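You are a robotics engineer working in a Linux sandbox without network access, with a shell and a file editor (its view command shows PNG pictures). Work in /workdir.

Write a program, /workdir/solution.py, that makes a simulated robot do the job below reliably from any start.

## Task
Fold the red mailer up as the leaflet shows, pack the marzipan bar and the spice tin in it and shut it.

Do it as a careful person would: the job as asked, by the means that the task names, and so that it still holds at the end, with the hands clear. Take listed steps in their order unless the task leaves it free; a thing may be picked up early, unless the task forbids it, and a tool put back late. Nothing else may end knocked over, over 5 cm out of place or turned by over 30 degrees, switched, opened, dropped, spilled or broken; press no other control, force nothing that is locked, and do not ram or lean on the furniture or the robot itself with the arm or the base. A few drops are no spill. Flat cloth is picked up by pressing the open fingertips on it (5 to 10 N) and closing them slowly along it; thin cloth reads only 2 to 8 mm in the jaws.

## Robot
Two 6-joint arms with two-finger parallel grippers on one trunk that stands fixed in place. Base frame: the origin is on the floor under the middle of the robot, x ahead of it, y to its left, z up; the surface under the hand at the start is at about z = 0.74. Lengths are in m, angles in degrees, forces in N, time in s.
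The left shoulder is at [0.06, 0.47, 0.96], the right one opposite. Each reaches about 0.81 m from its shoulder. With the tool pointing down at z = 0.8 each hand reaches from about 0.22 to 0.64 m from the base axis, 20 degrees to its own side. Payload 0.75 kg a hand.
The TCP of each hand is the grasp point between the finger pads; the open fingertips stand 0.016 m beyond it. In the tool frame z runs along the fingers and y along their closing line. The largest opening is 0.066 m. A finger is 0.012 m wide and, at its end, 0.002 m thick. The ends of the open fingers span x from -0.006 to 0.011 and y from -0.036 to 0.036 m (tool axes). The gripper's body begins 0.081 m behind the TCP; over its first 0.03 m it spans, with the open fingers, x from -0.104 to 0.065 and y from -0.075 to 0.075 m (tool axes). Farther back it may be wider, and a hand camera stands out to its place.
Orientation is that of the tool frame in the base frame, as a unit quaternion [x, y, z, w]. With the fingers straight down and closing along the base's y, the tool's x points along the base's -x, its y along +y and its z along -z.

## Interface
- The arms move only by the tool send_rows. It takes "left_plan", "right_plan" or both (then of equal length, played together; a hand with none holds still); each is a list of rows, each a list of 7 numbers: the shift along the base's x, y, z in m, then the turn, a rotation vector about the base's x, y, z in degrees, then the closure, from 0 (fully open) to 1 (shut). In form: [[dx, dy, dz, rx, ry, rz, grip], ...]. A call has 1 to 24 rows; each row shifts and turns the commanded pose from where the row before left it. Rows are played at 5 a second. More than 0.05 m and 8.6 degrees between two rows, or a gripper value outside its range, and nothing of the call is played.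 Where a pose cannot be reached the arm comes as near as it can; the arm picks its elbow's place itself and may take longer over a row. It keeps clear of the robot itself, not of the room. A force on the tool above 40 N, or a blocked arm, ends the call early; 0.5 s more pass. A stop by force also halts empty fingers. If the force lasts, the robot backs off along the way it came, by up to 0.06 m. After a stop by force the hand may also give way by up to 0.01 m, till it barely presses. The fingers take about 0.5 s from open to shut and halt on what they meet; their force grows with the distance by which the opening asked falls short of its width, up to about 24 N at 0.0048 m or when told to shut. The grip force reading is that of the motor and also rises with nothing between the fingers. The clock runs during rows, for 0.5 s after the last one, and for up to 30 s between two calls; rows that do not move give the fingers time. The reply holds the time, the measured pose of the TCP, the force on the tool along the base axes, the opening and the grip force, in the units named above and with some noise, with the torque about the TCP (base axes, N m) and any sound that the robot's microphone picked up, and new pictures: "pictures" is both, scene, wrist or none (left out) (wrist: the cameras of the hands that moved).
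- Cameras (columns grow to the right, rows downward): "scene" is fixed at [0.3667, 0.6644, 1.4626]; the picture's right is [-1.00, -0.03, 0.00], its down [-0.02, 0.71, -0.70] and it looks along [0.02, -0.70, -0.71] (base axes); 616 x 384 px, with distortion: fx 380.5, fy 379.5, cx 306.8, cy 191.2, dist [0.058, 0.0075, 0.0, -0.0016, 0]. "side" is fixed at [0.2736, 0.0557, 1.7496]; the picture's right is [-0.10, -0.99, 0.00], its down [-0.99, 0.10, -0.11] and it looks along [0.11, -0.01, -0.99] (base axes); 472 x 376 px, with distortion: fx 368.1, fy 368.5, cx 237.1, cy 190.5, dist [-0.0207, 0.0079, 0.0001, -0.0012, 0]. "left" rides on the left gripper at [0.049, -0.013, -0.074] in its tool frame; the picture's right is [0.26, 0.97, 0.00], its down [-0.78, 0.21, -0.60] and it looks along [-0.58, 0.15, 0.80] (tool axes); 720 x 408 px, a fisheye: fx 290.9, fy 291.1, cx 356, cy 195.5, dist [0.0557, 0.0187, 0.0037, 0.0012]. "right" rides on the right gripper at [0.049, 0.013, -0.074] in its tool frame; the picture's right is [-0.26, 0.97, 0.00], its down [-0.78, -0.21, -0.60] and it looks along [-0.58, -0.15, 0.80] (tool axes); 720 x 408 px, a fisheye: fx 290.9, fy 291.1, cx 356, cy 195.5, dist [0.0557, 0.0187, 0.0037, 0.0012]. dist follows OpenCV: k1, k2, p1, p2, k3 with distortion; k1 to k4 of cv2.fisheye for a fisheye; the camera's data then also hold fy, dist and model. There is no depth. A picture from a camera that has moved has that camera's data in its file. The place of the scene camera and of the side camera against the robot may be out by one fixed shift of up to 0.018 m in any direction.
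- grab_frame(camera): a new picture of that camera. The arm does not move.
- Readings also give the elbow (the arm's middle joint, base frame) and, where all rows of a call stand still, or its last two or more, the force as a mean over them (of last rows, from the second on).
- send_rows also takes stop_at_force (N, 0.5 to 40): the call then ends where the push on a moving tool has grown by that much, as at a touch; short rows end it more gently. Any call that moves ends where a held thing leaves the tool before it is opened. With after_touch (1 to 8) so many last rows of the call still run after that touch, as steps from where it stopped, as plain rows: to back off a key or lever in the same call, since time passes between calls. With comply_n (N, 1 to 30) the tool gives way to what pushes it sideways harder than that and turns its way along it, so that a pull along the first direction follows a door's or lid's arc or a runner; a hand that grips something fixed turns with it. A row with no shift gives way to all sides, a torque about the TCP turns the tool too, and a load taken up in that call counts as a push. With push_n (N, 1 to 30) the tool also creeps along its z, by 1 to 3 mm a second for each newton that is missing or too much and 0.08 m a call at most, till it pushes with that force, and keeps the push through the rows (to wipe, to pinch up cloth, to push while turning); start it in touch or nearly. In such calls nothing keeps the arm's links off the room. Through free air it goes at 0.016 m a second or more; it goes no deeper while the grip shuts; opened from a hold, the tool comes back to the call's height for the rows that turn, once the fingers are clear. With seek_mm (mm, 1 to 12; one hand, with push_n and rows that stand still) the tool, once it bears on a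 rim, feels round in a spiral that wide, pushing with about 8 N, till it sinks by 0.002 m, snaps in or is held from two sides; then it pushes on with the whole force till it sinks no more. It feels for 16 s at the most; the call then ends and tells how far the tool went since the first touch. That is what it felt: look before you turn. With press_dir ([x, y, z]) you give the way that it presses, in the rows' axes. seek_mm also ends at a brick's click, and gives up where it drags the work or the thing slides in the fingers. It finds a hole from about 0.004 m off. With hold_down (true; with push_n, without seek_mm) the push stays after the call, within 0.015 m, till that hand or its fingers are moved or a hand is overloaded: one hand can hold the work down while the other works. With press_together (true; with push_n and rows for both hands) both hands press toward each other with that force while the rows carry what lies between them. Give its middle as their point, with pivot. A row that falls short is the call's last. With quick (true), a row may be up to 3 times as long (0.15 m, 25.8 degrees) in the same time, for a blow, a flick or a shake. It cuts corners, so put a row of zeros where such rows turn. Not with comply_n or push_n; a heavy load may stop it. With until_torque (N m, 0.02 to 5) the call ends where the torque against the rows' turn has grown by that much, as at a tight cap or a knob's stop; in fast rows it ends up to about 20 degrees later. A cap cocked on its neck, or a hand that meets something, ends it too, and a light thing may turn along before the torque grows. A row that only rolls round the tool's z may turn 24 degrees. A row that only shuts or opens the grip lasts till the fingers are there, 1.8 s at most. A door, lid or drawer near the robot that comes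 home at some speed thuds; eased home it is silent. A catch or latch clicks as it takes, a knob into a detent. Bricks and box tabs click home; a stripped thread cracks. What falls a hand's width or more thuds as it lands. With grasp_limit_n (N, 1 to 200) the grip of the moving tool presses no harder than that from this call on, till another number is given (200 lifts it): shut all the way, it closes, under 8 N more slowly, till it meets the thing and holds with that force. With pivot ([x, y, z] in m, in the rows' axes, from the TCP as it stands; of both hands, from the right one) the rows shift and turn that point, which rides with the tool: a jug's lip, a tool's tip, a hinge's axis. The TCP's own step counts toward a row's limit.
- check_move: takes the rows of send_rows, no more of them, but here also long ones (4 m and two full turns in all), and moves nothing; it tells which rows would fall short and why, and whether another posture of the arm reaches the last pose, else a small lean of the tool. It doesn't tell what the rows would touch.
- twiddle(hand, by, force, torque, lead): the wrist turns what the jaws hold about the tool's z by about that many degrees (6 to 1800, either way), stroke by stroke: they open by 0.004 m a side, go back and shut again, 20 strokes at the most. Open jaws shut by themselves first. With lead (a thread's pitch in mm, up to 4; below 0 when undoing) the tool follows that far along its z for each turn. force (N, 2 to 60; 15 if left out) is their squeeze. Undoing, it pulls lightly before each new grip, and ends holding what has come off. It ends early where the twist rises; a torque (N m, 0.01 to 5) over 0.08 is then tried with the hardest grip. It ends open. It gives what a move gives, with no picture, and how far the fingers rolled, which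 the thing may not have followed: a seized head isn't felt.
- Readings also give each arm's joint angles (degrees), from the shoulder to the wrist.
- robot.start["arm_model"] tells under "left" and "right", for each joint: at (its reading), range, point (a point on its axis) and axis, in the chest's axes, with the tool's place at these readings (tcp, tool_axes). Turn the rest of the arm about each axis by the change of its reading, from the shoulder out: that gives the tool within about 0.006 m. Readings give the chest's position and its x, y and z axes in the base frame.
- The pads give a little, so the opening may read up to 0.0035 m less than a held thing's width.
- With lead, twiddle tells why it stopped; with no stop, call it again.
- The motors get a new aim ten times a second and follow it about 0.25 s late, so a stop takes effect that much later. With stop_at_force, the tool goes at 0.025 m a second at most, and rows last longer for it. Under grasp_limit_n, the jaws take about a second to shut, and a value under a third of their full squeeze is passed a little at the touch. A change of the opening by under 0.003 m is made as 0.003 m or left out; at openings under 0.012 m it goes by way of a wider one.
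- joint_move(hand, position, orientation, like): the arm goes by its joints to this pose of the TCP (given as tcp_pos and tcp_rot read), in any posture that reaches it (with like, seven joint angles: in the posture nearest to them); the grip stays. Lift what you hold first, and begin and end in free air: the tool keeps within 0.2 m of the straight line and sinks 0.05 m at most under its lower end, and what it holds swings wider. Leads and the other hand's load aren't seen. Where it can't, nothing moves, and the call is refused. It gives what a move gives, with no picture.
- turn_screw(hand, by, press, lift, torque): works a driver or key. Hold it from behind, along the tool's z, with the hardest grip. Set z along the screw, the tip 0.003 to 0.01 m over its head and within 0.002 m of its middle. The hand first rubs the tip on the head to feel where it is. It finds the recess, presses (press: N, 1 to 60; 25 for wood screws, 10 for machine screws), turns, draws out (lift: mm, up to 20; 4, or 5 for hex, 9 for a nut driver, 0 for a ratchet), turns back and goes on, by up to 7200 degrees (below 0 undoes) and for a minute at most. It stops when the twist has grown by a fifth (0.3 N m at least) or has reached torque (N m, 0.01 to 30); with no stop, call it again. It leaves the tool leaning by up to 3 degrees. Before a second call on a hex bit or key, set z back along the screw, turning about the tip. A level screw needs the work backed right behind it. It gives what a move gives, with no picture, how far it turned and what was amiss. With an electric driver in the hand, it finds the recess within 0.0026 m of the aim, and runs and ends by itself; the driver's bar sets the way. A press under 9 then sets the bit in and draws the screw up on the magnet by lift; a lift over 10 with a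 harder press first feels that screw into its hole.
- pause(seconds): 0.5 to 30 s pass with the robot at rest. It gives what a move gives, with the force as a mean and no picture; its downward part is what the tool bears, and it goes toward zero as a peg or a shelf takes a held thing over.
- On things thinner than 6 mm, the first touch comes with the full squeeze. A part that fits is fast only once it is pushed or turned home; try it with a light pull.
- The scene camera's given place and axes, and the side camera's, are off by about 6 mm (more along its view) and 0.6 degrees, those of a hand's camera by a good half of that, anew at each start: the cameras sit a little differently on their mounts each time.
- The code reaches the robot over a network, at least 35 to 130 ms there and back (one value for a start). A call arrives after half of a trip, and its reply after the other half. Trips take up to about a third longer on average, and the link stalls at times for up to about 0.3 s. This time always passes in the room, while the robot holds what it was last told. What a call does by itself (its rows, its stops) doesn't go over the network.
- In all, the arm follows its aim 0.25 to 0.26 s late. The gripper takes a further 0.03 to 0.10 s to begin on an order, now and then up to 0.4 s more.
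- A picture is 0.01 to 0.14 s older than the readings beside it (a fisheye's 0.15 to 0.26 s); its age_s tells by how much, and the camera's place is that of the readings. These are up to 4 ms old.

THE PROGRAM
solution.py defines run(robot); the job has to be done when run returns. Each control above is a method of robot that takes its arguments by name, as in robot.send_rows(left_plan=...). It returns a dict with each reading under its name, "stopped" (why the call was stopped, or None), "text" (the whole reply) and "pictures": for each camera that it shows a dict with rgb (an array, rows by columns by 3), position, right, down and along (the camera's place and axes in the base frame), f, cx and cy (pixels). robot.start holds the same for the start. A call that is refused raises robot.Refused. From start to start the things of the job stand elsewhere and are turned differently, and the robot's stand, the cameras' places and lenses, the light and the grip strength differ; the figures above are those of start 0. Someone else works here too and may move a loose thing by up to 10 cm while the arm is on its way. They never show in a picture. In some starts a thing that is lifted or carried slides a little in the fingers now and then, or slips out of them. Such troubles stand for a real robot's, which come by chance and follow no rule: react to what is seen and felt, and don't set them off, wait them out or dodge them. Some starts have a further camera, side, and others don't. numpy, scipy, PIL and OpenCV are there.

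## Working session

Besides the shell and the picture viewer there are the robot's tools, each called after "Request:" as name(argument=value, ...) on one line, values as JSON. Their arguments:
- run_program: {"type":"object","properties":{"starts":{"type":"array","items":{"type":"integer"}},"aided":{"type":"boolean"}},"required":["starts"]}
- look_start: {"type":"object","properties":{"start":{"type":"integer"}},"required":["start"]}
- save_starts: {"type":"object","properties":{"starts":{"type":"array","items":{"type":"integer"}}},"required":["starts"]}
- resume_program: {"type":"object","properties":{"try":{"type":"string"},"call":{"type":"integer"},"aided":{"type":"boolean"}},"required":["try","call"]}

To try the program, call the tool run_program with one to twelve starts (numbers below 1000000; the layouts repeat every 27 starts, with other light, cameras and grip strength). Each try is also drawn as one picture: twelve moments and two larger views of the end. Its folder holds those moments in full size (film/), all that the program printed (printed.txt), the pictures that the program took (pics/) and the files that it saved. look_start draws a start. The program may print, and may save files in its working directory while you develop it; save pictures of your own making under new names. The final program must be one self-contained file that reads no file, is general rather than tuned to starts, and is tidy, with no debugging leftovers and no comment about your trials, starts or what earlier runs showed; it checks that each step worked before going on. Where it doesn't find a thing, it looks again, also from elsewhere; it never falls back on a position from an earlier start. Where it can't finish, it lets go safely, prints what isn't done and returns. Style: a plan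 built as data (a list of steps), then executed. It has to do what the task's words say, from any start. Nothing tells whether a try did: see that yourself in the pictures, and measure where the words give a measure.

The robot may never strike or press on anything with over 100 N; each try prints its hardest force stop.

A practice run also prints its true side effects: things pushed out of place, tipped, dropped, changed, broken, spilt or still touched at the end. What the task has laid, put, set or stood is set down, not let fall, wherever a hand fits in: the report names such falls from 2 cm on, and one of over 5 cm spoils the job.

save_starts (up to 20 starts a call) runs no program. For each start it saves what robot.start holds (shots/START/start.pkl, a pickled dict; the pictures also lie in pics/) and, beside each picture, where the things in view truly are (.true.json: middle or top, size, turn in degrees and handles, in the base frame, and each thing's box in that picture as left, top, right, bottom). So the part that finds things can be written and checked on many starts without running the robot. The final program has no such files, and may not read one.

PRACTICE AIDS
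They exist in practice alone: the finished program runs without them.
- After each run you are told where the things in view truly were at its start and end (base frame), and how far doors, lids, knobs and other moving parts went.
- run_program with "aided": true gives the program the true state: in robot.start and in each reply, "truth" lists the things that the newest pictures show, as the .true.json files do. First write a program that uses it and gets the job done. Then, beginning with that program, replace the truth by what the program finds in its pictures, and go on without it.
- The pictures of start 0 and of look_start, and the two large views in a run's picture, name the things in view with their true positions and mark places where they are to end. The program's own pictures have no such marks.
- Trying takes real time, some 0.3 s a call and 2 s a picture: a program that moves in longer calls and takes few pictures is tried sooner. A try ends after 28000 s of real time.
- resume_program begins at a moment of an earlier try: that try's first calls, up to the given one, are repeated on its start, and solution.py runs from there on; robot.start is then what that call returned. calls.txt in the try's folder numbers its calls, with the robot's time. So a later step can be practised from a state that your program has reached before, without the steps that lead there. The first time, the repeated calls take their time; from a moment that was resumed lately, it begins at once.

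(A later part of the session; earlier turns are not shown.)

```bash
cd /workdir; cat src/g_fold.py
```

```text
# ---------------------------------------------------------------- folding

def open_wing(rig, holder_spot):
    """Lifts the flat left wing by a fingertip's friction on its edge till it stays open; gives the table's height."""
    hinge, width = shift([186, 87, 0]), 52.2

    def at(y, z, force=(0, 0, 0)):
        return rig.aim('left', hinge @ stance([0, y, z], -90, 76, below=33), FULL_OPENING, force)

    def arc(angle, radius, push):
        return at(radius * cos(angle), table + radius * sin(angle), -push * heading(90, -angle))

    def tip():
        return apply(inverse(rig.estimate.box @ hinge) @ rig.tool('left'), LOWER)

    views = approach(rig, {'left': at(width + 8, 50), 'right': above(rig.aim('right', holder_spot))})
    rig.estimate.update(views, (8, 5, 4, 3))
    hold(rig, 'right', rig.aim('right', holder_spot), 12)
    for gap in (3.5, 6.5, 5):
        rig.follow({'left': [at(width + gap + 0.5, 6)]}, pace=10)
        rig.settle(['left'])
        rig.follow({'left': [at(width + gap, 0.5), at(width + gap, 0.5, -3 * Z)]}, pace=3)
        table = tip()[2]
        rig.follow({'left': [at(width, table, (0, -6.5, -1.5))] * 2}, pace=1)
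        radius = tip()[1]
        rig.follow({'left': [arc(angle, radius, 6.5) for angle in np.linspace(0, 48, 8)]})
        out, up = tip()[1:] - [0, table]
        angle = np.arctan2(up, out) / RAD
        rig.follow({'left': [arc(angle * 0.7, radius, 3), arc(angle * 0.6, radius + 10, 0)]})
        if np.hypot(out, up) > width - 7:
            return table
        rig.follow({'left': [at(width + 12, 25)]}, pace=10)
    raise Trouble("the finger slips off the wing's edge")


def behind_back(rig, wall, reach, y, turn, rise):
    """The open left hand with its lower finger behind the back wall or the lid, so far from the floor."""
    up, out = heading(0, -wall), heading(0, 90 - wall)
    away = cos(rise) * (cos(turn) * Y + sin(turn) * out) + sin(rise) * up
    return rig.aim('left', tool_at(on('back', [56.5 + reach, y, 0], {'back': wall}), -away, -up, LOWER), FULL_OPENING)


def raise_back(rig):
    """Gets a finger under the left wing, and with it swings the lid and the back wall up."""
    def low(y, z):
        return rig.aim('left', stance([186, y, table + z], -90, 35, below=33), FULL_OPENING)

    angles, table, spot = rig.estimate.angles, 0.5, resting(-32, 44, -71, 46, -105)
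    if angles['back'] < 10 and angles['left wing'] < 18:
        table = open_wing(rig, resting(175, 45, -60, 55, -65))
        rig.follow({'left': [low(149, 12)]})
        shift_hold(rig, rig.aim('right', spot), 17, 25)
    else:
        approach(rig, {'left': low(170, 40), 'right': above(rig.aim('right', spot))})
        hold(rig, 'right', rig.aim('right', spot), 17)
    rig.follow({'left': [low(149, 8), low(143, 4)]})
    rig.settle(['left'])
    rig.drive({'left': [low(128, 3.5)]}, 4, pace=3)
    way = [behind_back(rig, *key) for key in (
        (3, 125, 112, -35, 0), (8, 110, 84, -32, 0), (20, 88, 80, -25, 5), (45, 80, 80, -10, 12), (70, 78, 80, 3, 18),
        (90, 72, 80, 14, 20), (109, 68, 80, 31, 22))]
    rig.drive({'left': way}, 10, pace=7)
    rig.drive({'left': way[-2:-4:-1]}, 10, pace=10)
    rig.follow({'left': [behind_back(rig, *key) for key in (
        (44, 80, 80, -8, 12), (44, 80, 160, -8, 12), (60, 120, 200, -10, 30))]}, pace=10)
    lift_off(rig, ['right'], 40)


def fold_back(rig):
    """Folds the back wall far over the floor, so that it springs back to about upright."""
    entry = min(44, rig.estimate.angles['back'] - 6)
    spot = rig.aim('right', resting(-38, -10, -5, 43, 75))
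    approach(rig, {'right': moved(spot, 40 * Z), 'left': behind_back(rig, 50, 100, 200, -5, 20)})
    hold(rig, 'right', spot, 17)
    rig.follow({'left': [behind_back(rig, entry, 74, 160, -6, 14), behind_back(rig, entry, 70, 80, -6, 14)]}, pace=10)
    way = [behind_back(rig, *key) for key in (
        (54, 68, 80, -6, 14), (70, 64, 80, 3, 18), (90, 62, 80, 18, 22), (105, 61, 80, 32, 22), (124, 58, 78, 48, 22),
        (135, 56, 76, 60, 20), (143, 55, 76, 66, 15))]
    rig.drive({'left': way[:5]}, 16, pace=7)
    rig.drive({'left': way[3::-1]}, 16, pace=12)
    shift_hold(rig, rig.aim('right', resting(-106, -20, -20, 43, 75)), 14, 12)
    rig.drive({'left': way[1:]}, 8, pace=8)
    overfold(rig, 'left', way[-1], [-4, 0, -9])
    rig.follow({'left': way[4:1:-1]}, pace=12)
    rig.follow({'left': [behind_back(rig, 64, 64, 80, 0, 18), behind_back(rig, 64, 90, 170, 0, 18)]}, pace=10)
    lift_off(rig, ['right'], 40)


def get_under(rig, hand, low, edge, depth, tilt):
    """The other hand tips the mailer back by its lid while a finger goes under a panel that lies flat.

    low(reach, height) is that finger's aim; the panel ends at the reach of its edge."""
    helper, angles = other(hand), rig.estimate.angles
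    give = max(0, angles['back'] - 71) if angles['right outer'] < 60 else 0

    def at_lid(turn, off=0):
        point = on('lid', [195, 25, CARD + off], angles)
        return rig.aim(helper, stance(apply(spin(Y * turn, 57 * X), point), -30, 52, -20))

    turn = tilt + give
    approach(rig, {helper: at_lid(0, 45), hand: low(edge + 20, 35)})
    rig.follow({helper: [at_lid(0, 8), at_lid(0), at_lid(turn / 2), at_lid(turn)],
                hand: [low(edge + 12, 10), low(edge + 8, 4.5)]}, pace=7)
    rig.settle([hand])
    rig.follow({hand: [low(edge - depth, 3.5)]}, pace=4)
    rig.follow({helper: [at_lid(turn / 2), at_lid(0), at_lid(0, 45)]}, pace=8)
    rig.estimate.expect('back', angles['back'] - give, 3)


def fold_front(rig):
    """Folds the front wall far over the floor with a finger behind it, so that it springs back to about upright."""
    def low(reach, z):
        return rig.aim('right', stance([-56.5 - reach, -18, z], -5, 54, 90, 33), FULL_OPENING)

    def at(wall, reach, dip=52):
        point = on('front', [-56.5 - reach, -18, 0], {'front': wall})
        return rig.aim('right', stance(point, -5, dip, 90, 22), 44)

    wall, spot = rig.estimate.angles['front'], rig.aim('left', resting(28, 77, -85, 42.5, 120))
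    if wall < 25:
        get_under(rig, 'right', low, 60, 17, 11)
        rig.swing({'left': above(spot, 90)})
        hold(rig, 'left', spot, 16)
    else:
        approach(rig, {'left': above(spot, 90), 'right': above(at(wall - 20, 75), 50)})
        hold(rig, 'left', spot, 16)
        rig.follow({'right': [at(wall - 20, 75), at(wall - 20, 50)]})
    way = [at(*key) for key in ((20, 47), (45, 48), (70, 51), (95, 52), (120, 52, 54), (140, 52, 56), (144, 52, 58))
           if key[0] > wall]
    rig.drive({'right': way}, 8, pace=7)
    overfold(rig, 'right', way[-1], [5, 0, -10])
    rig.follow({'right': [at(140, 52, 56), at(120, 52, 54), at(95, 52)]}, pace=12)
    rig.follow({'right': [at(64, 52), moved(at(64, 52), [-20, 0, 50])]}, pace=10)
    release(rig, by=70)


def fold_ear(rig, hand, wall):
    """Folds an ear far in with the shut fingers, so that it springs back to about square."""
    ear, way, angles = f'left {wall} ear', 1 if wall == 'back' else -1, rig.estimate.angles

    def at(angle, turn, lean=0, dip=42, out=38, up=22, off=1.5):
        point = on(ear, [way * (56.5 + up), 95 + out, -off], {wall: angles[wall] + lean, ear: angle})
        return rig.aim(hand, stance(point, -90 + way * turn, dip, 90))

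    angle = min(0, angles[f'{hand} {wall} ear'])
    start = at(angle, angle - 6, out=36, off=32) if wall == 'back' else at(angle, angle, out=36, off=24)
    rig.swing({hand: above(start, 60)})
    rig.follow({hand: [start]}, pace=12)
    keys = ((25, -2 - 2 * way, 4), (55, 0, 4), (90, 4, 0), (120, 8, -3), (140, 11, -6), (156, 15, -9), (156, 15, -9))
    rig.drive({hand: [at(*key) for key in keys]}, 8, pace=7)
    rig.call('pause', seconds=6)
    free = at(76, 0, dip=44, up=24)
    rig.follow({hand: [at(*keys[3]), free, beside(rig, hand, free, [0, 30, 40])]}, pace=10)
    rig.estimate.expect(f'{hand} {wall} ear', 96, 5)


def fold_ears(rig, hand):
    spot = rig.aim(other(hand), resting(14, 30, -48, 71, -143))
    approach(rig, {other(hand): above(spot, 90), hand: rig.aim(hand, stance([0, 190, 90], -90, 45, 90))})
    hold(rig, other(hand), spot, 13)
    for wall in ('back', 'front'):
        if rig.estimate.angles[f'{hand} {wall} ear'] < 85:
            fold_ear(rig, hand, wall)
    release(rig)


def under_side(rig, hand, outer, knee, reach, x, dip=43):
    """The shut fingers under a side's inner wall, so far from its crease."""
    return rig.aim(hand, stance(on('left inner', [x, 168 + reach, -1.5], rolled('left', outer, knee)), -90, dip))


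def lift_side(rig, hand):
    """Gets a finger under a flat side and bends it up, so that it stays raised."""
    def low(y, z):
        return rig.aim(hand, stance([-25, y, z], -90, 43))

    get_under(rig, hand, low, 228, 8, 17)
    spot = rig.aim(other(hand), resting(-9, -82, -78, 60, 187))
    rig.swing({other(hand): above(spot, 90)})
    hold(rig, other(hand), spot, 14)
    rig.drive({hand: [under_side(rig, hand, *key) for key in (
        (3, 10, 48, -25), (12, 25, 45, -25), (24, 45, 42, -15), (48, 55, 42, -10))]}, 8, pace=7)
    free = under_side(rig, hand, 12, 16, 46, -15)
    rig.follow({hand: [under_side(rig, hand, 28, 30, 44, -12), free, beside(rig, hand, free, [0, 35, 5]),
                       beside(rig, hand, free, [0, 55, 60])]}, pace=10)
    release(rig, 5, 100)


def bend_knee(rig, hand):
    """Bends a side between its outer and its inner wall, while the other hand keeps the outer wall down."""
    angles, spot = rig.estimate.angles, rig.aim(other(hand), resting(-9, -110, -78, 60, 187))
    slope = sum(angles[f'{hand} {part}'] for part in ('outer', 'top', 'inner'))
    start = under_side(rig, hand, 8, min(slope - 22, 22), 48, -15)
    approach(rig, {other(hand): above(spot, 100), hand: beside(rig, hand, start, [0, 50, 40])})
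    rig.follow({hand: [beside(rig, hand, start, [0, 30, 0]), start]}, pace=8)
    rig.follow({other(hand): [above(spot, 15)]}, pace=10)
    rig.settle([other(hand)])
    hold(rig, other(hand), spot, 15)
    way = [under_side(rig, hand, *key) for key in (
        (12, 45, 45, -15), (16, 62, 45, -10), (19, 80, 45, -5), (19, 100, 45, 0, 45), (17, 120, 45, 0, 48))]
    rig.drive({hand: way + way[-1:]}, 8, pace=6)
    rig.call('pause', seconds=4)
    free = under_side(rig, hand, 8, 40, 45, 0, 45)
    rig.follow({hand: [way[3], way[2], free, beside(rig, hand, free, [0, 10, 25])]}, pace=10)
    release(rig, 5, 100)


MIDDLE = resting(9, 30, -42, 65, -135)


def stand_walls(rig):
    """Pushes the back and the front wall upright, so that the ears' top edges lie level for the side to roll over."""
    def at_wing(wall):
        point = on('left wing', [190, 112, -1.5], {'back': wall, 'left wing': angles['right wing']})
        return rig.aim('right', stance(point, -105, 25))

    def at_front(wall):
        return rig.aim('right', stance(on('front', [-108, 55, -1.5], {'front': wall}), -50, 70, -46))

    angles, spot = rig.estimate.angles, rig.aim('left', MIDDLE)
    approach(rig, {'left': above(spot, 90), 'right': rig.aim('right', stance([0, 230, 130], -90, 45))})
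    hold(rig, 'left', spot, 14)
    rig.swing({'right': above(at_wing(60), 50)})
    rig.follow({'right': [*map(at_wing, (60, 75, 85, 91, 80)), above(at_wing(75))]}, pace=8)
    rig.estimate.expect('back', 88, 3)
    rig.swing({'right': rig.aim('right', stance([-40, 170, 130], -60, 55, -70))})
    rig.swing({'right': above(at_front(52), 50)})
    rig.follow({'right': [*map(at_front, (52, 75, 85, 95, 75)), above(at_front(70), 60)]})
    release(rig)


def roll_side(rig, hand):
    """Rolls a side up and over the ears between the two fingers of one hand, and locks it."""
    def straddle(outer, knee, up, reach, off=0):
        angles = rolled('left', outer, knee)
        low, high = on('left outer', [-8, 98.3 + up, -off], angles), on('left inner', [-8, 168 + reach, -0.5], angles)
        low[2] = max(low[2], 3)
        across, middle = unit(low - high), (low + high) / 2
        dip = np.arctan2(across[1], -across[2]) / RAD
        pose = spin(-across * np.interp(dip, (42, 72), (0, 23)), middle) @ stance(middle, -90, dip)
        return rig.aim(hand, pose, min(FULL_OPENING, np.linalg.norm(low - high)))

    spot, start = rig.aim(other(hand), MIDDLE), beside(rig, hand, straddle(26, 110, 60, 43, 16), [0, 72, 0])
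    approach(rig, {other(hand): above(spot, 90), hand: above(start)})
    hold(rig, other(hand), spot, 14)
    rig.follow({hand: [start]}, pace=10)
    rig.settle([hand])
    for key in ((26, 110, 60, 43, 16), (38, 106, 54, 42, 2), (60, 88, 55, 43), (80, 72, 55, 44), (89, 68, 55, 44),
                (90, 95, 50, 45), (90, 120, 35, 45), (90, 145, 24, 45), (90, 165, 19, 45)):
        rig.drive({hand: [straddle(*key)]}, 8, pace=6)
    lift_off(rig, [other(hand)], 10)
    rig.follow({other(hand): [beside(rig, other(hand), above(spot, 90), 30 * Y)]}, pace=15)
    lock_side(rig, hand, straddle(90, 180, 18, 45))


def lock_side(rig, hand, pinch):
    """Pinches a rolled side together and pushes it down till its tabs click into the floor."""
    def at(opening, lean=0, inward=0, push=0):
        turn = spin(rig.estimate.box[:3, 0] * lean * (1 if hand == 'left' else -1), apply(pinch.pose, TIP))
        return moved(beside(rig, hand, Aim(turn @ pinch.pose, opening), [0, -inward, -3]), force=-push * Z)

    clicks = rig.clicks
    for _ in range(3):
        rig.follow({hand: [at(22, 8, 5)] * 2}, pace=3)
        rig.follow({hand: [at(0, 8)] * 3}, grasp_limit_n=200)
        rig.follow({hand: [at(0)] * 2}, pace=3)
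        if rig.width[hand] > 12:
            continue
        rig.follow({hand: [at(7)] * 2})
        for push in (6, 11, 16):
            if rig.clicks == clicks:
                rig.follow({hand: [at(7, push=push)] * 3})
        rig.follow({hand: [at(7)] * 2})
        if rig.clicks > clicks:
            break
    rig.grip(hand, 30)
    rig.follow({hand: [above(at(30), 110)]}, pace=12)
    rig.trail = {hand: [] for hand in HANDS}
    if rig.clicks == clicks:
        raise Trouble("the side's tabs have not clicked home")


def fold_wing(rig, hand):
    """Folds a wing of the lid far in with the shut fingers, so that it springs back to about square."""
    def at(wing, lid, azimuth, off=1.5):
        point = on('left wing', [183.7, 127, -off], {'back': back, 'lid': lid, 'left wing': wing})
        return rig.aim(hand, stance(point, azimuth, 14, 90))

    back, spot = rig.estimate.angles['back'], rig.aim(other(hand), resting(-30, -98, -80, 43, 66, RIM - 0.5))
    start = at(0, -3, -108, 22)
    approach(rig, {other(hand): moved(spot, 60 * Z), hand: moved(above(start), 30 * Z)})
    hold(rig, other(hand), spot, 13)
    rig.follow({hand: [above(start, 50), start]}, pace=12)
    way = [at(*key) for key in ((5, 2, -108), (25, 10, -104), (55, 10, -98), (90, 3, -90), (120, -4, -80),
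                                (140, -7, -74), (156, -7, -70), (156, -7, -70))]
    for aim in way:
        rig.drive({hand: [aim]}, 7, pace=7)
    rig.call('pause', seconds=6)
    rig.follow({hand: [way[4], way[3], at(72, 0, -90), above(at(72, 0, -90), 60)]}, pace=10)
    lift_off(rig, [other(hand)], 50)


WALL_TOP = resting(-25, 95, -90, 40, -90, RIM)


def fold_tuck(rig):
    """Pinches the tuck flap and bends it square, so that it springs back to about half of that."""
    def at(tuck, opening, out=0, lid=0):
        flap = fold_up({'back': angles['back'], 'lid': lid, 'tuck': tuck})['tuck']
        return rig.aim('right', flap @ tool_at([256, 57, CARD / 2], -heading(21, 0), -X) @ shift(-out * Z), opening)

    angles, spot = rig.estimate.angles, rig.aim('left', WALL_TOP)
    approach(rig, {'left': moved(spot, 50 * Z), 'right': at(angles['tuck'], 60, 55, angles['lid'])})
    hold(rig, 'left', spot, 12)
    rig.follow({'right': [at(angles['tuck'], 60, 0, angles['lid'])]}, pace=10)
    rig.settle(['right'])
    rig.grip('right', 0, grasp_limit_n=200)
    rig.follow({'right': [at(tuck, 0) for tuck in (15, 30, 45, 60, 75, 92) if tuck > angles['tuck']]}, pace=5)
    rig.call('pause', seconds=3)
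    rig.follow({'right': [at(70, 0), at(48, 0)]})
    rig.grip('right', 50)
    rig.follow({'right': [at(48, 50, 70)]}, pace=10)
    lift_off(rig, ['left'], 50)


def shut_lid(rig):
    """With one finger on the lid and one on the tuck flap, leads the flap in behind the front wall and presses home."""
    def at(lid, tuck, turn=0, opening=None, off=0):
        state = {'back': angles['back'], 'lid': lid, 'tuck': tuck}
        top, front = on('lid', [202.7, 45, 0], state), on('tuck', [266, 45, 0], state)
        across, lean = apply(spin(Y * turn), unit(top - front)), np.interp(lid, (0, 55), (62, 56))
        into = np.cross(across, Y) * -np.sign(across[0])
        opening = opening or np.linalg.norm(top - front)
        pose = tool_at(top - across * opening / 2 - into * (off + 5 * sin(lean)), into * cos(lean) - Y * sin(lean),
                       -Y * cos(lean) - into * sin(lean))
        return rig.aim('right', pose, min(FULL_OPENING, opening))

    angles, spot = rig.estimate.angles, rig.aim('left', WALL_TOP)
    lid, tuck = angles['lid'], angles['tuck']
    approach(rig, {'left': moved(spot, 50 * Z), 'right': above(at(lid, tuck, 0, FULL_OPENING, 8), 75)})
    hold(rig, 'left', spot, 12)
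    rig.follow({'right': [at(lid, tuck, 0, FULL_OPENING, 6)]}, pace=10)
    rig.settle(['right'])
    for key in ((lid + 8, tuck + 2), (25, 55), (38, 70), (47, 90), (52, 108), (56, 114), (62, 114), (67, 110)):
        if key[0] > lid:
            rig.drive({'right': [at(*key)]}, 8, pace=5)
    for key in ((71, 105, 14), (80, 98, 26), (90, 90, 36)):
        rig.drive({'right': [at(*key, FULL_OPENING)]}, 10, pace=4)
    shut = rig.aimed('right')
    rig.follow({'right': [moved(shut, force=-8 * Z)] * 2})
    rig.call('pause', seconds=8)
    rig.follow({'right': [shut, moved(shut, 60 * Z)]}, pace=8)
    lift_off(rig, ['left'], 60)
```

```bash
cd /workdir; cat src/f_work.py
```

```text
# ---------------------------------------------------------------- working on the mailer
# Poses and forces are written for the left hand and the left side, in the mailer's axes.

LOWER = np.array([4.0, FULL_OPENING / 2, 16])  # the tip of the open hand's lower finger


def stance(point, azimuth, dip, roll=-90, below=0):
    """The tool's pose by its fingers' heading; at roll 0 its camera is underneath, at -90 to its right.

    The point lies so far from the fingertips' middle toward the lower finger."""
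    along = heading(azimuth, dip)
    camera_side = apply(spin(along * roll), heading(azimuth, dip + 90))
    return tool_at(point, along, camera_side, TIP - Y * below * np.sign(roll))


def resting(x, y, azimuth, dip, roll, height=CARD):
    """The pose of the shut fingers standing on a level face."""
    pose = stance([x, y, height], azimuth, dip, roll)
    return shift(Z * (height - apply(pose, FINGER_END[1:3])[:, 2].min())) @ pose


def on(panel, point, angles):
    """Where a point of the flat blank gets to at these crease angles."""
    return apply(fold_up(angles)[panel], point)


def moved(aim, by=(0, 0, 0), force=(0, 0, 0)):
    return Aim(shift(by) @ aim.pose, aim.opening, force)


def above(aim, by=70):
    """The aim drawn back along its fingers."""
    return moved(aim, 12 * Z - by * aim.pose[:3, 2])


def beside(rig, hand, aim, by):
    """The aim shifted in the mailer's axes; y is toward the hand's own side."""
    return moved(aim, rig.aim(hand, np.eye(4), force=by).force)


def approach(rig, aims):
    """Swings the hands to their aims, and makes sure that the mailer is still where it was."""
    rig.swing(aims)
    views = [rig.look(hand) for hand in aims]
    borne, gainsaid = rig.estimate.agreement(views, 12, carried_by('lid'))
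    if gainsaid > max(25, borne):
        raise Trouble('the mailer is not where it was')
    return views


def press_down(rig, spots, force):
    rig.follow({hand: [moved(spot, 10 * Z), moved(spot, 4 * Z)]
                + [moved(spot, force=-force * share * Z) for share in (0, 0.3, 0.55, 0.8, 1)]
                for hand, spot in spots.items()}, pace=8)
    if any(abs(rig.miss(hand)[2]) > 9 for hand in spots):
        raise Trouble('a finger has not come down on the spot to be held')


def hold(rig, hand, spot, force):
    press_down(rig, {hand: spot}, force)
    rig.holder = hand


def lift_off(rig, hands, rise):
    rig.holder = None
    rig.follow({hand: [moved(rig.aimed(hand)), moved(rig.aimed(hand), rise * Z)] for hand in hands}, pace=10)


def shift_hold(rig, spot, force, rise, pace=15):
    hand = rig.holder
    lift_off(rig, [hand], rise)
    rig.follow({hand: [moved(spot, rise * Z)]}, pace=pace)
    hold(rig, hand, spot, force)


def release(rig, rise=10, by=90):
    """The holder lets go, and draws back along its fingers."""
    hand = rig.holder
    spot = rig.aimed(hand)
    lift_off(rig, [hand], rise)
    rig.follow({hand: [above(spot, by)]}, pace=15)


def overfold(rig, hand, aim, force):
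    """Keeps a wall pressed past its place till its crease has taken a set."""
    for share in (0.6, 1):
        rig.follow({hand: [moved(aim, force=share * rig.estimate.box[:3, :3] @ force)] * 2})
    rig.call('pause', seconds=12)


def withdraw(rig):
    """Takes both hands out of the work, the holder last."""
    for hand in sorted(HANDS, key=lambda hand: hand == rig.holder):
        if hand == rig.holder:
            rig.holder = None
        for _ in range(3):
            with suppress(Trouble):
                rig.retrace(hand)
                break
    rig.holder = None


def handle(estimate, hand):
    """Where a hand presses on the mailer to slide it."""
    angles, turn = estimate.angles, estimate.place[2] * (1 if hand == 'left' else -1)
    if angles['back'] < 20:
        return resting(*((175, 70) if turn > 0 else (20, 130)), -90 - turn, 55, -90)
    if angles[hand + ' outer'] > 70:
        return resting(0, 95, -90, 40, -90, RIM)
    if angles[hand + ' top'] > 10:
        return resting(-12, 36, -80, 83, 100)
    return resting(-28, 130, -90, 55, -110) if angles['front'] < 40 else resting(0, 132, -90, 55, 120)


def drag(rig, place):
    """Slides the mailer to this x, y and yaw under the fingertips of both hands."""
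    start = rig.estimate.place
    spots = {hand: rig.aim(hand, handle(rig.estimate, hand)) for hand in HANDS}
    approach(rig, {hand: moved(spot, 40 * Z) for hand, spot in spots.items()})
    press_down(rig, spots, 8)

    def slid(spot, share):
        tip = apply(spot.pose, TIP)
        motion = standing(*start + (place - start) * share**np.array([0.7, 0.7, 1])) @ inverse(standing(*start))
        return moved(spot, apply(motion, tip) - tip, -8 * Z)

    ways = {hand: [slid(spot, share) for share in (0.25, 0.5, 0.75, 1, 1, 1, 1)] for hand, spot in spots.items()}
    rig.load = {hand: 4 * unit((ways[hand][0].pose - spots[hand].pose)[:3, 3]) for hand in HANDS}
    rig.drive(ways, 8, pace=6)
    rig.estimate.put(place, 8, 3)
    lift_off(rig, HANDS, 40)


LOW = stance([-30, 135, 150], -85, 27, 180)
HIGH = stance([0, 200, 330], -85, 15, 180)
ASIDE = stance([-60, 170, 190], -65, 35, 180)


def look_from(rig, lookout):
    """A picture from each hand; they keep their distance from the deck and the easel wherever the mailer is."""
    frame = standing(*np.clip(rig.estimate.place, [335, -70, -16], [480, 70, 16]))
    rig.swing({hand: aim_in(frame, hand, lookout, FULL_OPENING) for hand in HANDS})
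    return [rig.look(hand) for hand in HANDS]


def survey(rig, creases, guesses, lookouts=(LOW,)):
    """Finds where the mailer stands and how these creases stand, beginning with each guess in turn."""
    views = [view for lookout in lookouts for view in look_from(rig, lookout)]
    for further in (ASIDE, HIGH, None):
        bent = [crease for crease in CREASES if (crease in guesses[0].handled or crease in creases)
                and not crease.endswith(('top', 'inner'))]
        searches = [(guess, creases, [guess.place]) for guess in guesses]
        for guess, sought, starts in searches + [(guess, bent, places_around(guess.place)) for guess in guesses]:
            found = fitted(guess, views, sought, starts)
            if fits(found, views):
                rig.estimate = found
                return
        if further is not None:
            views = views[-2:] + look_from(rig, further)
    raise Trouble('the mailer cannot be made out')


def bring(rig, place):
    """Drags the mailer till it stands near this x, y and yaw."""
    for attempt in range(5):
        off = rig.estimate.place - place
        if abs(off[0]) < 11 and abs(off[1]) < 14 and abs(off[2]) < 4.5:
            return
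        before = deepcopy(rig.estimate)
        drag(rig, place)
        survey(rig, [], [rig.estimate, before])
    raise Trouble('the mailer does not slide to its place')


CALIBRATION = [tool_at(point, heading(azimuth, dip), camera_side) for point, azimuth, dip, camera_side in (
    ((270, 130, 900), -60, 80, (-1, 0, 0)), ((300, 170, 830), -90, 35, (-1, 0, 0)),
    ((350, 150, 830), -150, 70, (-0.3, 1, 0)), ((350, 130, 830), -10, 70, (-1, -0.5, 0)))]


def calibrate(rig):
    """Finds the flat blank, and from its outline how far the arms and their cameras are off their readings."""
    rig.estimate.put([330, 0, 0], 15, 5)
    estimate, views = deepcopy(rig.estimate), []
    for pose in CALIBRATION:
        rig.swing({hand: aim_in(np.eye(4), hand, pose, FULL_OPENING) for hand in HANDS})
        views += [rig.look(hand) for hand in HANDS]
    for hand, mount in estimate.mounts.items():
        moves = [find_mount(view, mount) for view in views if view.hand == hand]
        estimate.mounts[hand] = shift(np.median(moves, 0)) @ mount
    views = [View(view.hand, view.picture, view.q, view.opening, estimate.mounts[view.hand]) for view in views]
    estimate = calibrated(estimate, views)
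    if not all(fits(estimate, [view for view in views if view.hand == hand]) for hand in HANDS):
        raise Trouble('the pictures do not agree on where the blank lies')
    rig.estimate = estimate
```

```bash
cd /workdir; cat src/e_rig.py src/i_plan.py
```

```text
# ---------------------------------------------------------------- moving

FULL_OPENING = 66.0
STIFFNESS = np.array([1.3, 4.3, 3.8, 1.1, 1.0, 0.15])  # N m a degree
SHOULDER_END = 80.8
DECK = np.array([203.0, 0, 832])  # the upper front edge of what the arms stand on

MIRROR = np.diag([1.0, -1, 1, 1])


class Trouble(Exception):
    """A step cannot go on as planned."""


class Aim:
    """A true pose of the tool, with the opening of its fingers and the force that it is to press with."""

    def __init__(self, pose, opening, force=(0, 0, 0)):
        self.pose, self.opening, self.force = pose, opening, np.array(force, float)


def aim_in(frame, hand, pose, opening=0, force=(0, 0, 0)):
    """The aim for a pose and a force that are written for the left hand; the right one takes their mirror image."""
    if hand == 'right':
        pose, force = MIRROR @ pose @ MIRROR, MIRROR[:3, :3] @ force
    return Aim(frame @ pose, opening, frame[:3, :3] @ force)


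def other(hand):
    return HANDS[1 - HANDS.index(hand)]


def heading(azimuth, dip):
    return np.array([cos(dip) * cos(azimuth), cos(dip) * sin(azimuth), -sin(dip)])


def tool_at(point, along, camera_side=-X, part=TIP):
    """The tool's pose with this part of it at a point, its fingers along one way and its camera toward another."""
    along = unit(along)
    across = unit(np.cross(along, camera_side))
    pose = np.eye(4)
    pose[:3, :3] = np.c_[np.cross(across, along), across, along]
    pose[:3, 3] = point - pose[:3, :3] @ part
    return pose


def friction_band(hand, q):
    """For waist, shoulder and elbow: by how much each sags under the arm's weight, and trails a moving command."""
    pose, axes, points = forward(hand, q)
    reach = np.linalg.norm((np.vstack([points[2:4], apply(pose, -110 * Z)]) - points[0])[:, :2], axis=1) / 100
    shoulder, elbow = reach @ [0.86, 0.36, 0.88], reach @ [-1.24, 0.36, 0.88]
    return np.array([0, 0.01 * shoulder, 0.21 * elbow]), np.array([0.13, 0.22 + 0.08 * shoulder, 0.44])


def tip_rates(hand, q):
    """How the fingertips move for a degree of each joint."""
    pose, axes, points = forward(hand, q)
    return np.cross(axes, apply(pose, TIP) - points).T * RAD


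def hand_balls(pose, opening):
    """The centres and radii of balls that cover a hand."""
    balls = [(0, y, -100, 38) for y in (-52, 0, 52)] + [(48, 0, -87, 34), (-75, 0, -112, 43), (0, 0, -175, 52)]
    balls += [(x, side * (opening / 2 + y), z, radius) for side in (1, -1)
              for x, y, z, radius in ((3, 2, 10, 8), (1, 6, -10, 14), (0, 11, -32, 22), (-2, 15, -60, 30))]
    balls = np.array(balls)
    return apply(pose, balls[:, :3]), balls[:, 3]


def room_around(balls, others, panels):
    """A hand's distance from the table and what lies on it, the robot's deck, the easel, the other hand, the mailer."""
    (centres, radii), (x, _, z) = balls, balls[0].T
    return np.array([(gap - radii).min() for gap in (
        z - TABLE - 20, np.maximum(x - DECK[0], z - DECK[2]), EASEL + 0.3 * (z - TABLE) - x,
        (np.linalg.norm(centres[:, None] - others[0], axis=2) - others[1]).min(1),
        (panels[0] @ centres.T - panels[1][..., None]).max(1).min(0))])


class Rig:
    """Moves the arms along true poses, making up for the joints' friction and give."""

    def __init__(self, robot):
        self.robot, self.holder, self.clicks = robot, None, 0
        self.estimate = Estimate({hand: inverse(read_pose(robot.start, hand))
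                                  @ camera_pose(robot.start['pictures'][hand]) for hand in HANDS})
        self.bias, self.trail = {hand: np.zeros(3) for hand in HANDS}, {hand: [] for hand in HANDS}
        self.sent, self.trend, self.goal, self.force, self.load = {}, {}, {}, {}, {}
        self.take(robot.start)
        self.opening = dict(self.width)
        self.start_anew(HANDS)

    def take(self, reply):
        self.reply = reply
        self.clicks += reply.get('heard', '').count('click')
        self.q = {hand: backward(hand, read_pose(reply, hand)) for hand in HANDS}
        self.width = {hand: reply[hand + '_gripper_width'] * 1000 for hand in HANDS}

    def start_anew(self, hands):
        """Takes the present place of these hands as the commanded one."""
        for hand in hands:
            self.sent[hand], self.goal[hand] = read_pose(self.reply, hand), self.q[hand]
            self.trend[hand], self.force[hand], self.load[hand] = np.zeros((3, 3))

    def call(self, control, **arguments):
        """Uses one of the robot's controls that move it or let time pass."""
        try:
            self.take(getattr(self.robot, control)(**arguments))
            cause = self.reply['stopped']
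        except self.robot.Refused as refusal:
            cause = refusal
        if cause:
            self.start_anew(HANDS)
            self.holder = None
            raise Trouble(f'a move was cut short ({cause})')

    def aim(self, hand, pose, opening=0, force=(0, 0, 0)):
        return aim_in(self.estimate.box, hand, pose, opening, force)

    def tool(self, hand):
        return self.estimate.tool(hand, self.q[hand])

    def aimed(self, hand):
        return Aim(self.estimate.tool(hand, self.goal[hand]), self.opening[hand], self.force[hand])

    def miss(self, hand):
        """How far the fingertips are from their aim."""
        return apply(self.tool(hand), TIP) - apply(self.aimed(hand).pose, TIP)

    def joint_miss(self, hand):
        return np.linalg.solve(tip_rates(hand, self.goal[hand])[:, :3], self.miss(hand))

    def rows(self, hand, stations):
        """Rows that lead the joints through these stations, each with readings, opening and force."""
        rows, place = [], self.goal[hand][:3] + self.joint_miss(hand) * (not self.force[hand].any())
        for q, opening, force in stations:
            moving = abs(q[:3] - place) > 0.04
            self.trend[hand][moving] = np.sign(q[:3] - place)[moving]
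            place[moving] = q[:3][moving]
            sag, trail = friction_band(hand, q)
            command = q + (force + self.load[hand]) @ tip_rates(hand, q) / RAD / 1000 / STIFFNESS
            command[:3] += self.trend[hand] * trail - sag + self.bias[hand]
            command[1] = min(command[1], SHOULDER_END)
            pose = forward(hand, command)[0]
            rows.append([*(pose[:3, 3] - self.sent[hand][:3, 3]) / 1000,
                         *rotation_vector(pose @ inverse(self.sent[hand])), 1 - opening / FULL_OPENING])
            self.sent[hand], self.goal[hand], self.opening[hand], self.force[hand] = pose, q, opening, force
        return np.array(rows)

    def send(self, stations, **options):
        """Plays the stations; a holder stays where it presses and bears the other hand's sideways push."""
        holder = self.holder
        if holder and holder not in stations:
            stations[holder] = [(self.goal[holder], self.opening[holder],
                                 self.force[holder] * Z - (force + self.load[other(holder)]) * [1, 1, 0])
                                for _, _, force in stations[other(holder)]]
        count = max(map(len, stations.values()))
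        rows = {hand: self.rows(hand, own + own[-1:] * (count - len(own))) for hand, own in stations.items()}
        parts = np.ceil(np.max([np.linalg.norm(own[:, span], axis=1) / most + 1e-9 for own in rows.values()
                                for span, most in ((slice(3), 0.048), (slice(3, 6), 8.3))], 0)).astype(int)
        for own in rows.values():
            own[:, :6] /= parts[:, None]
            own[:, 6] = np.clip(own[:, 6], 0, 1)
        rows = {hand: np.repeat(own, parts, 0).tolist() for hand, own in rows.items()}
        for first in range(0, parts.sum(), 24):
            plans = {hand + '_plan': own[first:first + 24] for hand, own in rows.items()}
            self.call('send_rows', **plans, **options)

    def stations(self, paths, pace):
        """The stations that lead each hand's fingertips straight from aim to aim, by so many mm a row."""
        count = max(map(len, paths.values()))
        paths = {hand: [self.aimed(hand), *own, *own[-1:] * (count - len(own))] for hand, own in paths.items()}
        stations = {hand: [] for hand in paths}
        for leg in range(count):
            ends = {hand: [aim.pose @ shift(TIP) for aim in own[leg:leg + 2]] for hand, own in paths.items()}
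            steps = max(max(np.linalg.norm((b - a)[:3, 3]) / pace, np.linalg.norm(rotation_vector(b @ inverse(a)))
                            / min(pace, 6)) for a, b in ends.values())
            for share in np.linspace(0, 1, int(steps) + 2)[1:]:
                for hand, own in paths.items():
                    a, b = own[leg:leg + 2]
                    stations[hand].append((self.estimate.joints(hand, blend(*ends[hand], share) @ shift(-TIP)),
                                           a.opening + (b.opening - a.opening) * share,
                                           a.force + (b.force - a.force) * share))
        for hand, own in stations.items():
            self.trail[hand] += [(q, opening) for q, opening, _ in own]
        return stations

    def follow(self, paths, pace=6.0, **options):
        """Moves softly: a hand gives way to what it meets."""
        for hand in paths:
            self.force[hand], self.load[hand] = self.force[hand] + self.load[hand], np.zeros(3)
        self.send(self.stations(paths, pace), **options)

    def drive(self, paths, limit, pace=5.0, rows=3):
        """Moves firmly: every few rows each hand takes up, with up to so many N, the load that holds it back."""
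        stations = self.stations(paths, pace)
        for first in range(0, max(map(len, stations.values())), rows):
            self.send({hand: own[first:first + rows] for hand, own in stations.items()})
            for hand in paths:
                rates, pressing = tip_rates(hand, self.goal[hand]), unit(self.force[hand])
                across = np.eye(3) - np.outer(pressing, pressing)
                give = rates / STIFFNESS @ rates.T / RAD / 1000
                load = self.load[hand] - 0.8 * across @ np.linalg.solve(give, across @ self.miss(hand))
                self.load[hand] = load * min(1, limit / (np.linalg.norm(load) + 1e-9))

    def routes(self, aims):
        """For each hand the joint angles along its way to its aim, bowed up and outward as far as is needed."""
        shares = np.linspace(0, 1, 13)
        ways = {hand: np.linspace(self.q[hand], self.estimate.joints(hand, aims[hand].pose) if hand in aims
                                  else self.q[hand], len(shares)) for hand in HANDS}
        panels = solids(self.estimate.placed())

        def balls(hand, way):
            opening = aims[hand].opening if hand in aims else self.opening[hand]
            return [hand_balls(self.estimate.tool(hand, q), opening) for q in way]

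        for hand in aims:
            others, tried = balls(other(hand), ways[other(hand)]), []
            for up, out in ((0, 0), (1, 0), (0, 1), (1, 1), (2, 0), (0, 2), (2, 1), (1, 2), (2, 2), (3, 1), (3, 3)):
                bow = np.array([out * (7 if hand == 'left' else -7), -7 * up, 2 * up, 0, 0, 0])
                way = ways[hand] + sin(shares * 180)[:, None].clip(0)**0.7 * bow
                room = np.array([room_around(*pair, panels) for pair in zip(balls(hand, way), others)])
                wanted = np.minimum(room[0] + 40 * shares[:, None], room[-1] + 40 * shares[::-1, None]).clip(None, 18)
                tried.append(((wanted - room).max(), len(tried), way))
                if tried[-1][0] < 3:
                    break
            ways[hand] = min(tried)[2]
        return {hand: ways[hand] for hand in aims}

    def swing(self, aims):
        """Takes each hand to its aim by its joints, through free air."""
        ways = self.routes(aims)
        legs = np.max([(abs(np.diff(way, axis=0)) / [3.5, 3.5, 4.5, 9, 7, 10]).max(1) for way in ways.values()], 0)
        clock = np.r_[0, np.cumsum(legs + 1e-6)]
        shares = np.linspace(0, 1, int(clock[-1]) + 3)[1:]
        times = np.r_[(shares + (1 - cos(shares * 180)) / 2) / 2, 1, 1] * clock[-1]
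        self.load.update({hand: np.zeros(3) for hand in aims})
        self.send({hand: [(np.array([np.interp(time, clock, joint) for joint in way.T]), aims[hand].opening, 0 * Z)
                          for time in times] for hand, way in ways.items()})
        for hand in aims:
            self.trail[hand] = [(self.goal[hand], self.opening[hand])]
            if abs(self.q[hand] - self.goal[hand]).max() > 2.5:
                self.renew(hand)
        self.learn(aims, 0.3)

    def renew(self, hand):
        """Gives a free hand its whole pose anew: rows only add to the last command, which a stop may have changed."""
        pose = self.sent[hand]
        self.call('joint_move', hand=hand, position=(pose[:3, 3] / 1000).tolist(),
                  orientation=Rotation.from_matrix(pose[:3, :3]).as_quat().tolist(),
                  like=list(self.reply[hand + '_joint angles']))

    def retrace(self, hand):
        """Takes a hand back the way that it came since its last swing, leaving out any loops."""
        trail, way = self.trail[hand], [(self.q[hand], self.opening[hand])]
        while trail:
            gaps = np.array([abs(q - way[-1][0]).max() + abs(opening - way[-1][1]) / 8 for q, opening in trail])
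            index = np.argmax(gaps < gaps.min() + 0.5)
            way, trail = way + [trail[index]], trail[:index]
        self.load[hand] = np.zeros(3)
        if way[1:]:
            self.send({hand: [(q, opening, 0 * Z) for q, opening in way[1:]]})
        self.trail[hand] = []

    def learn(self, hands, gain):
        """Corrects the later commands by what these free hands have missed their aims by."""
        for hand in hands:
            self.bias[hand] = np.clip(self.bias[hand] - gain * self.joint_miss(hand), -0.8, 0.8)

    def settle(self, hands, within=1.0):
        """Corrects free hands till their fingertips are where they were aimed."""
        for _ in range(3):
            off = [hand for hand in hands if np.linalg.norm(self.miss(hand)) > within]
            if not off:
                return
            self.learn(off, 0.7)
            self.send({hand: [(self.goal[hand], self.opening[hand], np.zeros(3))] * 2 for hand in off})

    def grip(self, hand, opening, **options):
        """Moves the fingers alone, and waits for them."""
        self.opening[hand] = opening
        self.trail[hand] += [(self.goal[hand], opening)]
        self.call('send_rows', **{hand + '_plan': [[0] * 6 + [1 - opening / FULL_OPENING]] * 2}, **options)
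        return self.width[hand]

    def look(self, hand):
        picture = self.robot.grab_frame(camera=hand)['pictures'][hand]
        return View(hand, picture, self.q[hand], self.width[hand], self.estimate.mounts[hand])


# ---------------------------------------------------------------- the plan

class Step:
    """What is done, where the mailer has to stand for it, and how its creases are to stand afterwards.

    folds gives a crease's least, likely and greatest angle; stirs names creases that may move along."""

    def __init__(self, name, action, *arguments, place=None, folds=None, stirs=(), lookouts=(LOW,)):
        self.name, self.action, self.arguments, self.place, self.lookouts = name, action, arguments, place, lookouts
        self.folds = folds or {}
        self.creases = [crease for crease in (*self.folds, *stirs) if not crease.endswith(('top', 'inner'))]

    def amiss(self, angles):
        return [f'the {crease} stands at {angles[crease]:.0f} degrees'
                for crease, (least, _, most) in self.folds.items() if not least <= angles[crease] <= most]


NEAR, FAR, MIDWAY, CENTRAL, LAST = (345, 0, 6), (478, 0, 17), (421, 0, 0), (413, 0, 0), (404, 0, -2)
TRIES = 5


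def ears_of(hand):
    return [f'{hand} back ear', f'{hand} front ear']


def side_steps(hand):
    def folds(*ranges):
        return dict(zip((f'{hand} outer', f'{hand} top', f'{hand} inner'), ranges))

    walls = ['back', 'front', *ears_of(hand)]
    steps = [Step(f'lift the {hand} side', lift_side, hand, place=CENTRAL, stirs=walls,
                  folds=folds((-9, 14, 60), (8, 24, 130), (-20, 4, 60))),
             Step(f'bend the {hand} side at its top', bend_knee, hand, place=CENTRAL, stirs=walls,
                  folds=folds((-9, 10, 60), (30, 63, 130), (-20, 2, 60))),
             Step(f'roll the {hand} side in and lock it', roll_side, hand, place=CENTRAL,
                  folds={**folds((82, 90, 98), (50, 82, 120), (60, 98, 130)),
                         **dict.fromkeys(walls, (60, 89, 120))})]
    if hand == 'right':
        steps.insert(2, Step('stand both walls upright', stand_walls, place=CENTRAL,
                             folds={'back': (82, 88, 99), 'front': (79, 85, 99)}))
    return steps


PLAN = [
    Step('find the blank', calibrate),
    Step('set the spice tin aside', park, TIN),
    Step('set the marzipan bar aside', park, BAR),
    Step('raise the back wall', raise_back, place=NEAR, stirs=['lid'],
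         folds={'back': (43, 51, 100), 'left wing': (-9, 14, 70)}),
    Step('fold the back wall up', fold_back, place=FAR, stirs=['lid', 'left back ear', 'right back ear'],
         folds={'back': (79, 87, 110)}),
    Step('fold the front wall up', fold_front, place=FAR, stirs=['back', 'left front ear', 'right front ear'],
         folds={'front': (77, 84, 110)}),
    *(Step(f'fold the {hand} ears in', fold_ears, hand, place=MIDWAY, stirs=['back', 'front'],
           folds=dict.fromkeys(ears_of(hand), (80, 97, 130))) for hand in ('right', 'left')),
    *side_steps('right'),
    *side_steps('left'),
    Step('pack the spice tin', pack, TIN, stirs=['back']),
    Step('pack the marzipan bar', pack, BAR, stirs=['back']),
    *(Step(f'fold the {hand} wing in', fold_wing, hand, place=LAST, stirs=['lid'], lookouts=(LOW, HIGH),
           folds={f'{hand} wing': (84, 94, 125)}) for hand in HANDS),
    Step('bend the tuck flap', fold_tuck, place=LAST, stirs=['lid'], lookouts=(LOW, HIGH),
         folds={'tuck': (35, 49, 100)}),
    Step('shut the lid', shut_lid, place=LAST, lookouts=(LOW, HIGH),
         folds={'lid': (85, 91, 100), 'tuck': (70, 88, 110)}),
]


def attempt(rig, step):
    """Tries a step once and looks at what has come of it; gives what is still amiss."""
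    amiss, before = [], deepcopy(rig.estimate)
    try:
        if step.place:
            bring(rig, np.array(step.place))
            before = deepcopy(rig.estimate)
        step.action(rig, *step.arguments)
    except Trouble as trouble:
        amiss.append(str(trouble))
        withdraw(rig)
    if step.creases or amiss and step.action is not calibrate:
        after = deepcopy(rig.estimate)
        for crease, (_, likely, _) in step.folds.items():
            after.expect(crease, likely, 5)
        guesses = [before, after] if amiss else [after, before]
        rig.estimate = guesses[0]
        try:
            survey(rig, step.creases, guesses, step.lookouts)
        except Trouble as trouble:
            amiss.append(str(trouble))
            withdraw(rig)
    return amiss or step.amiss(rig.estimate.angles)


def carry_out(rig, plan):
    """Does the steps in their order; gives those that are not done."""
    for index, step in enumerate(plan):
        for _ in range(TRIES):
            amiss = attempt(rig, step)
            if not amiss:
                break
            print(f'{step.name}: {"; ".join(amiss)}')
        else:
            return plan[index:]
    return []


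def run(robot):
    rig = Rig(robot)
    with suppress(Trouble):
        for hand in HANDS:
            rig.renew(hand)
    left_over = carry_out(rig, PLAN)
    if left_over:
        print('Not done:', ', '.join(step.name for step in left_over))
    else:
        print('The mailer is folded, packed and shut.')
```

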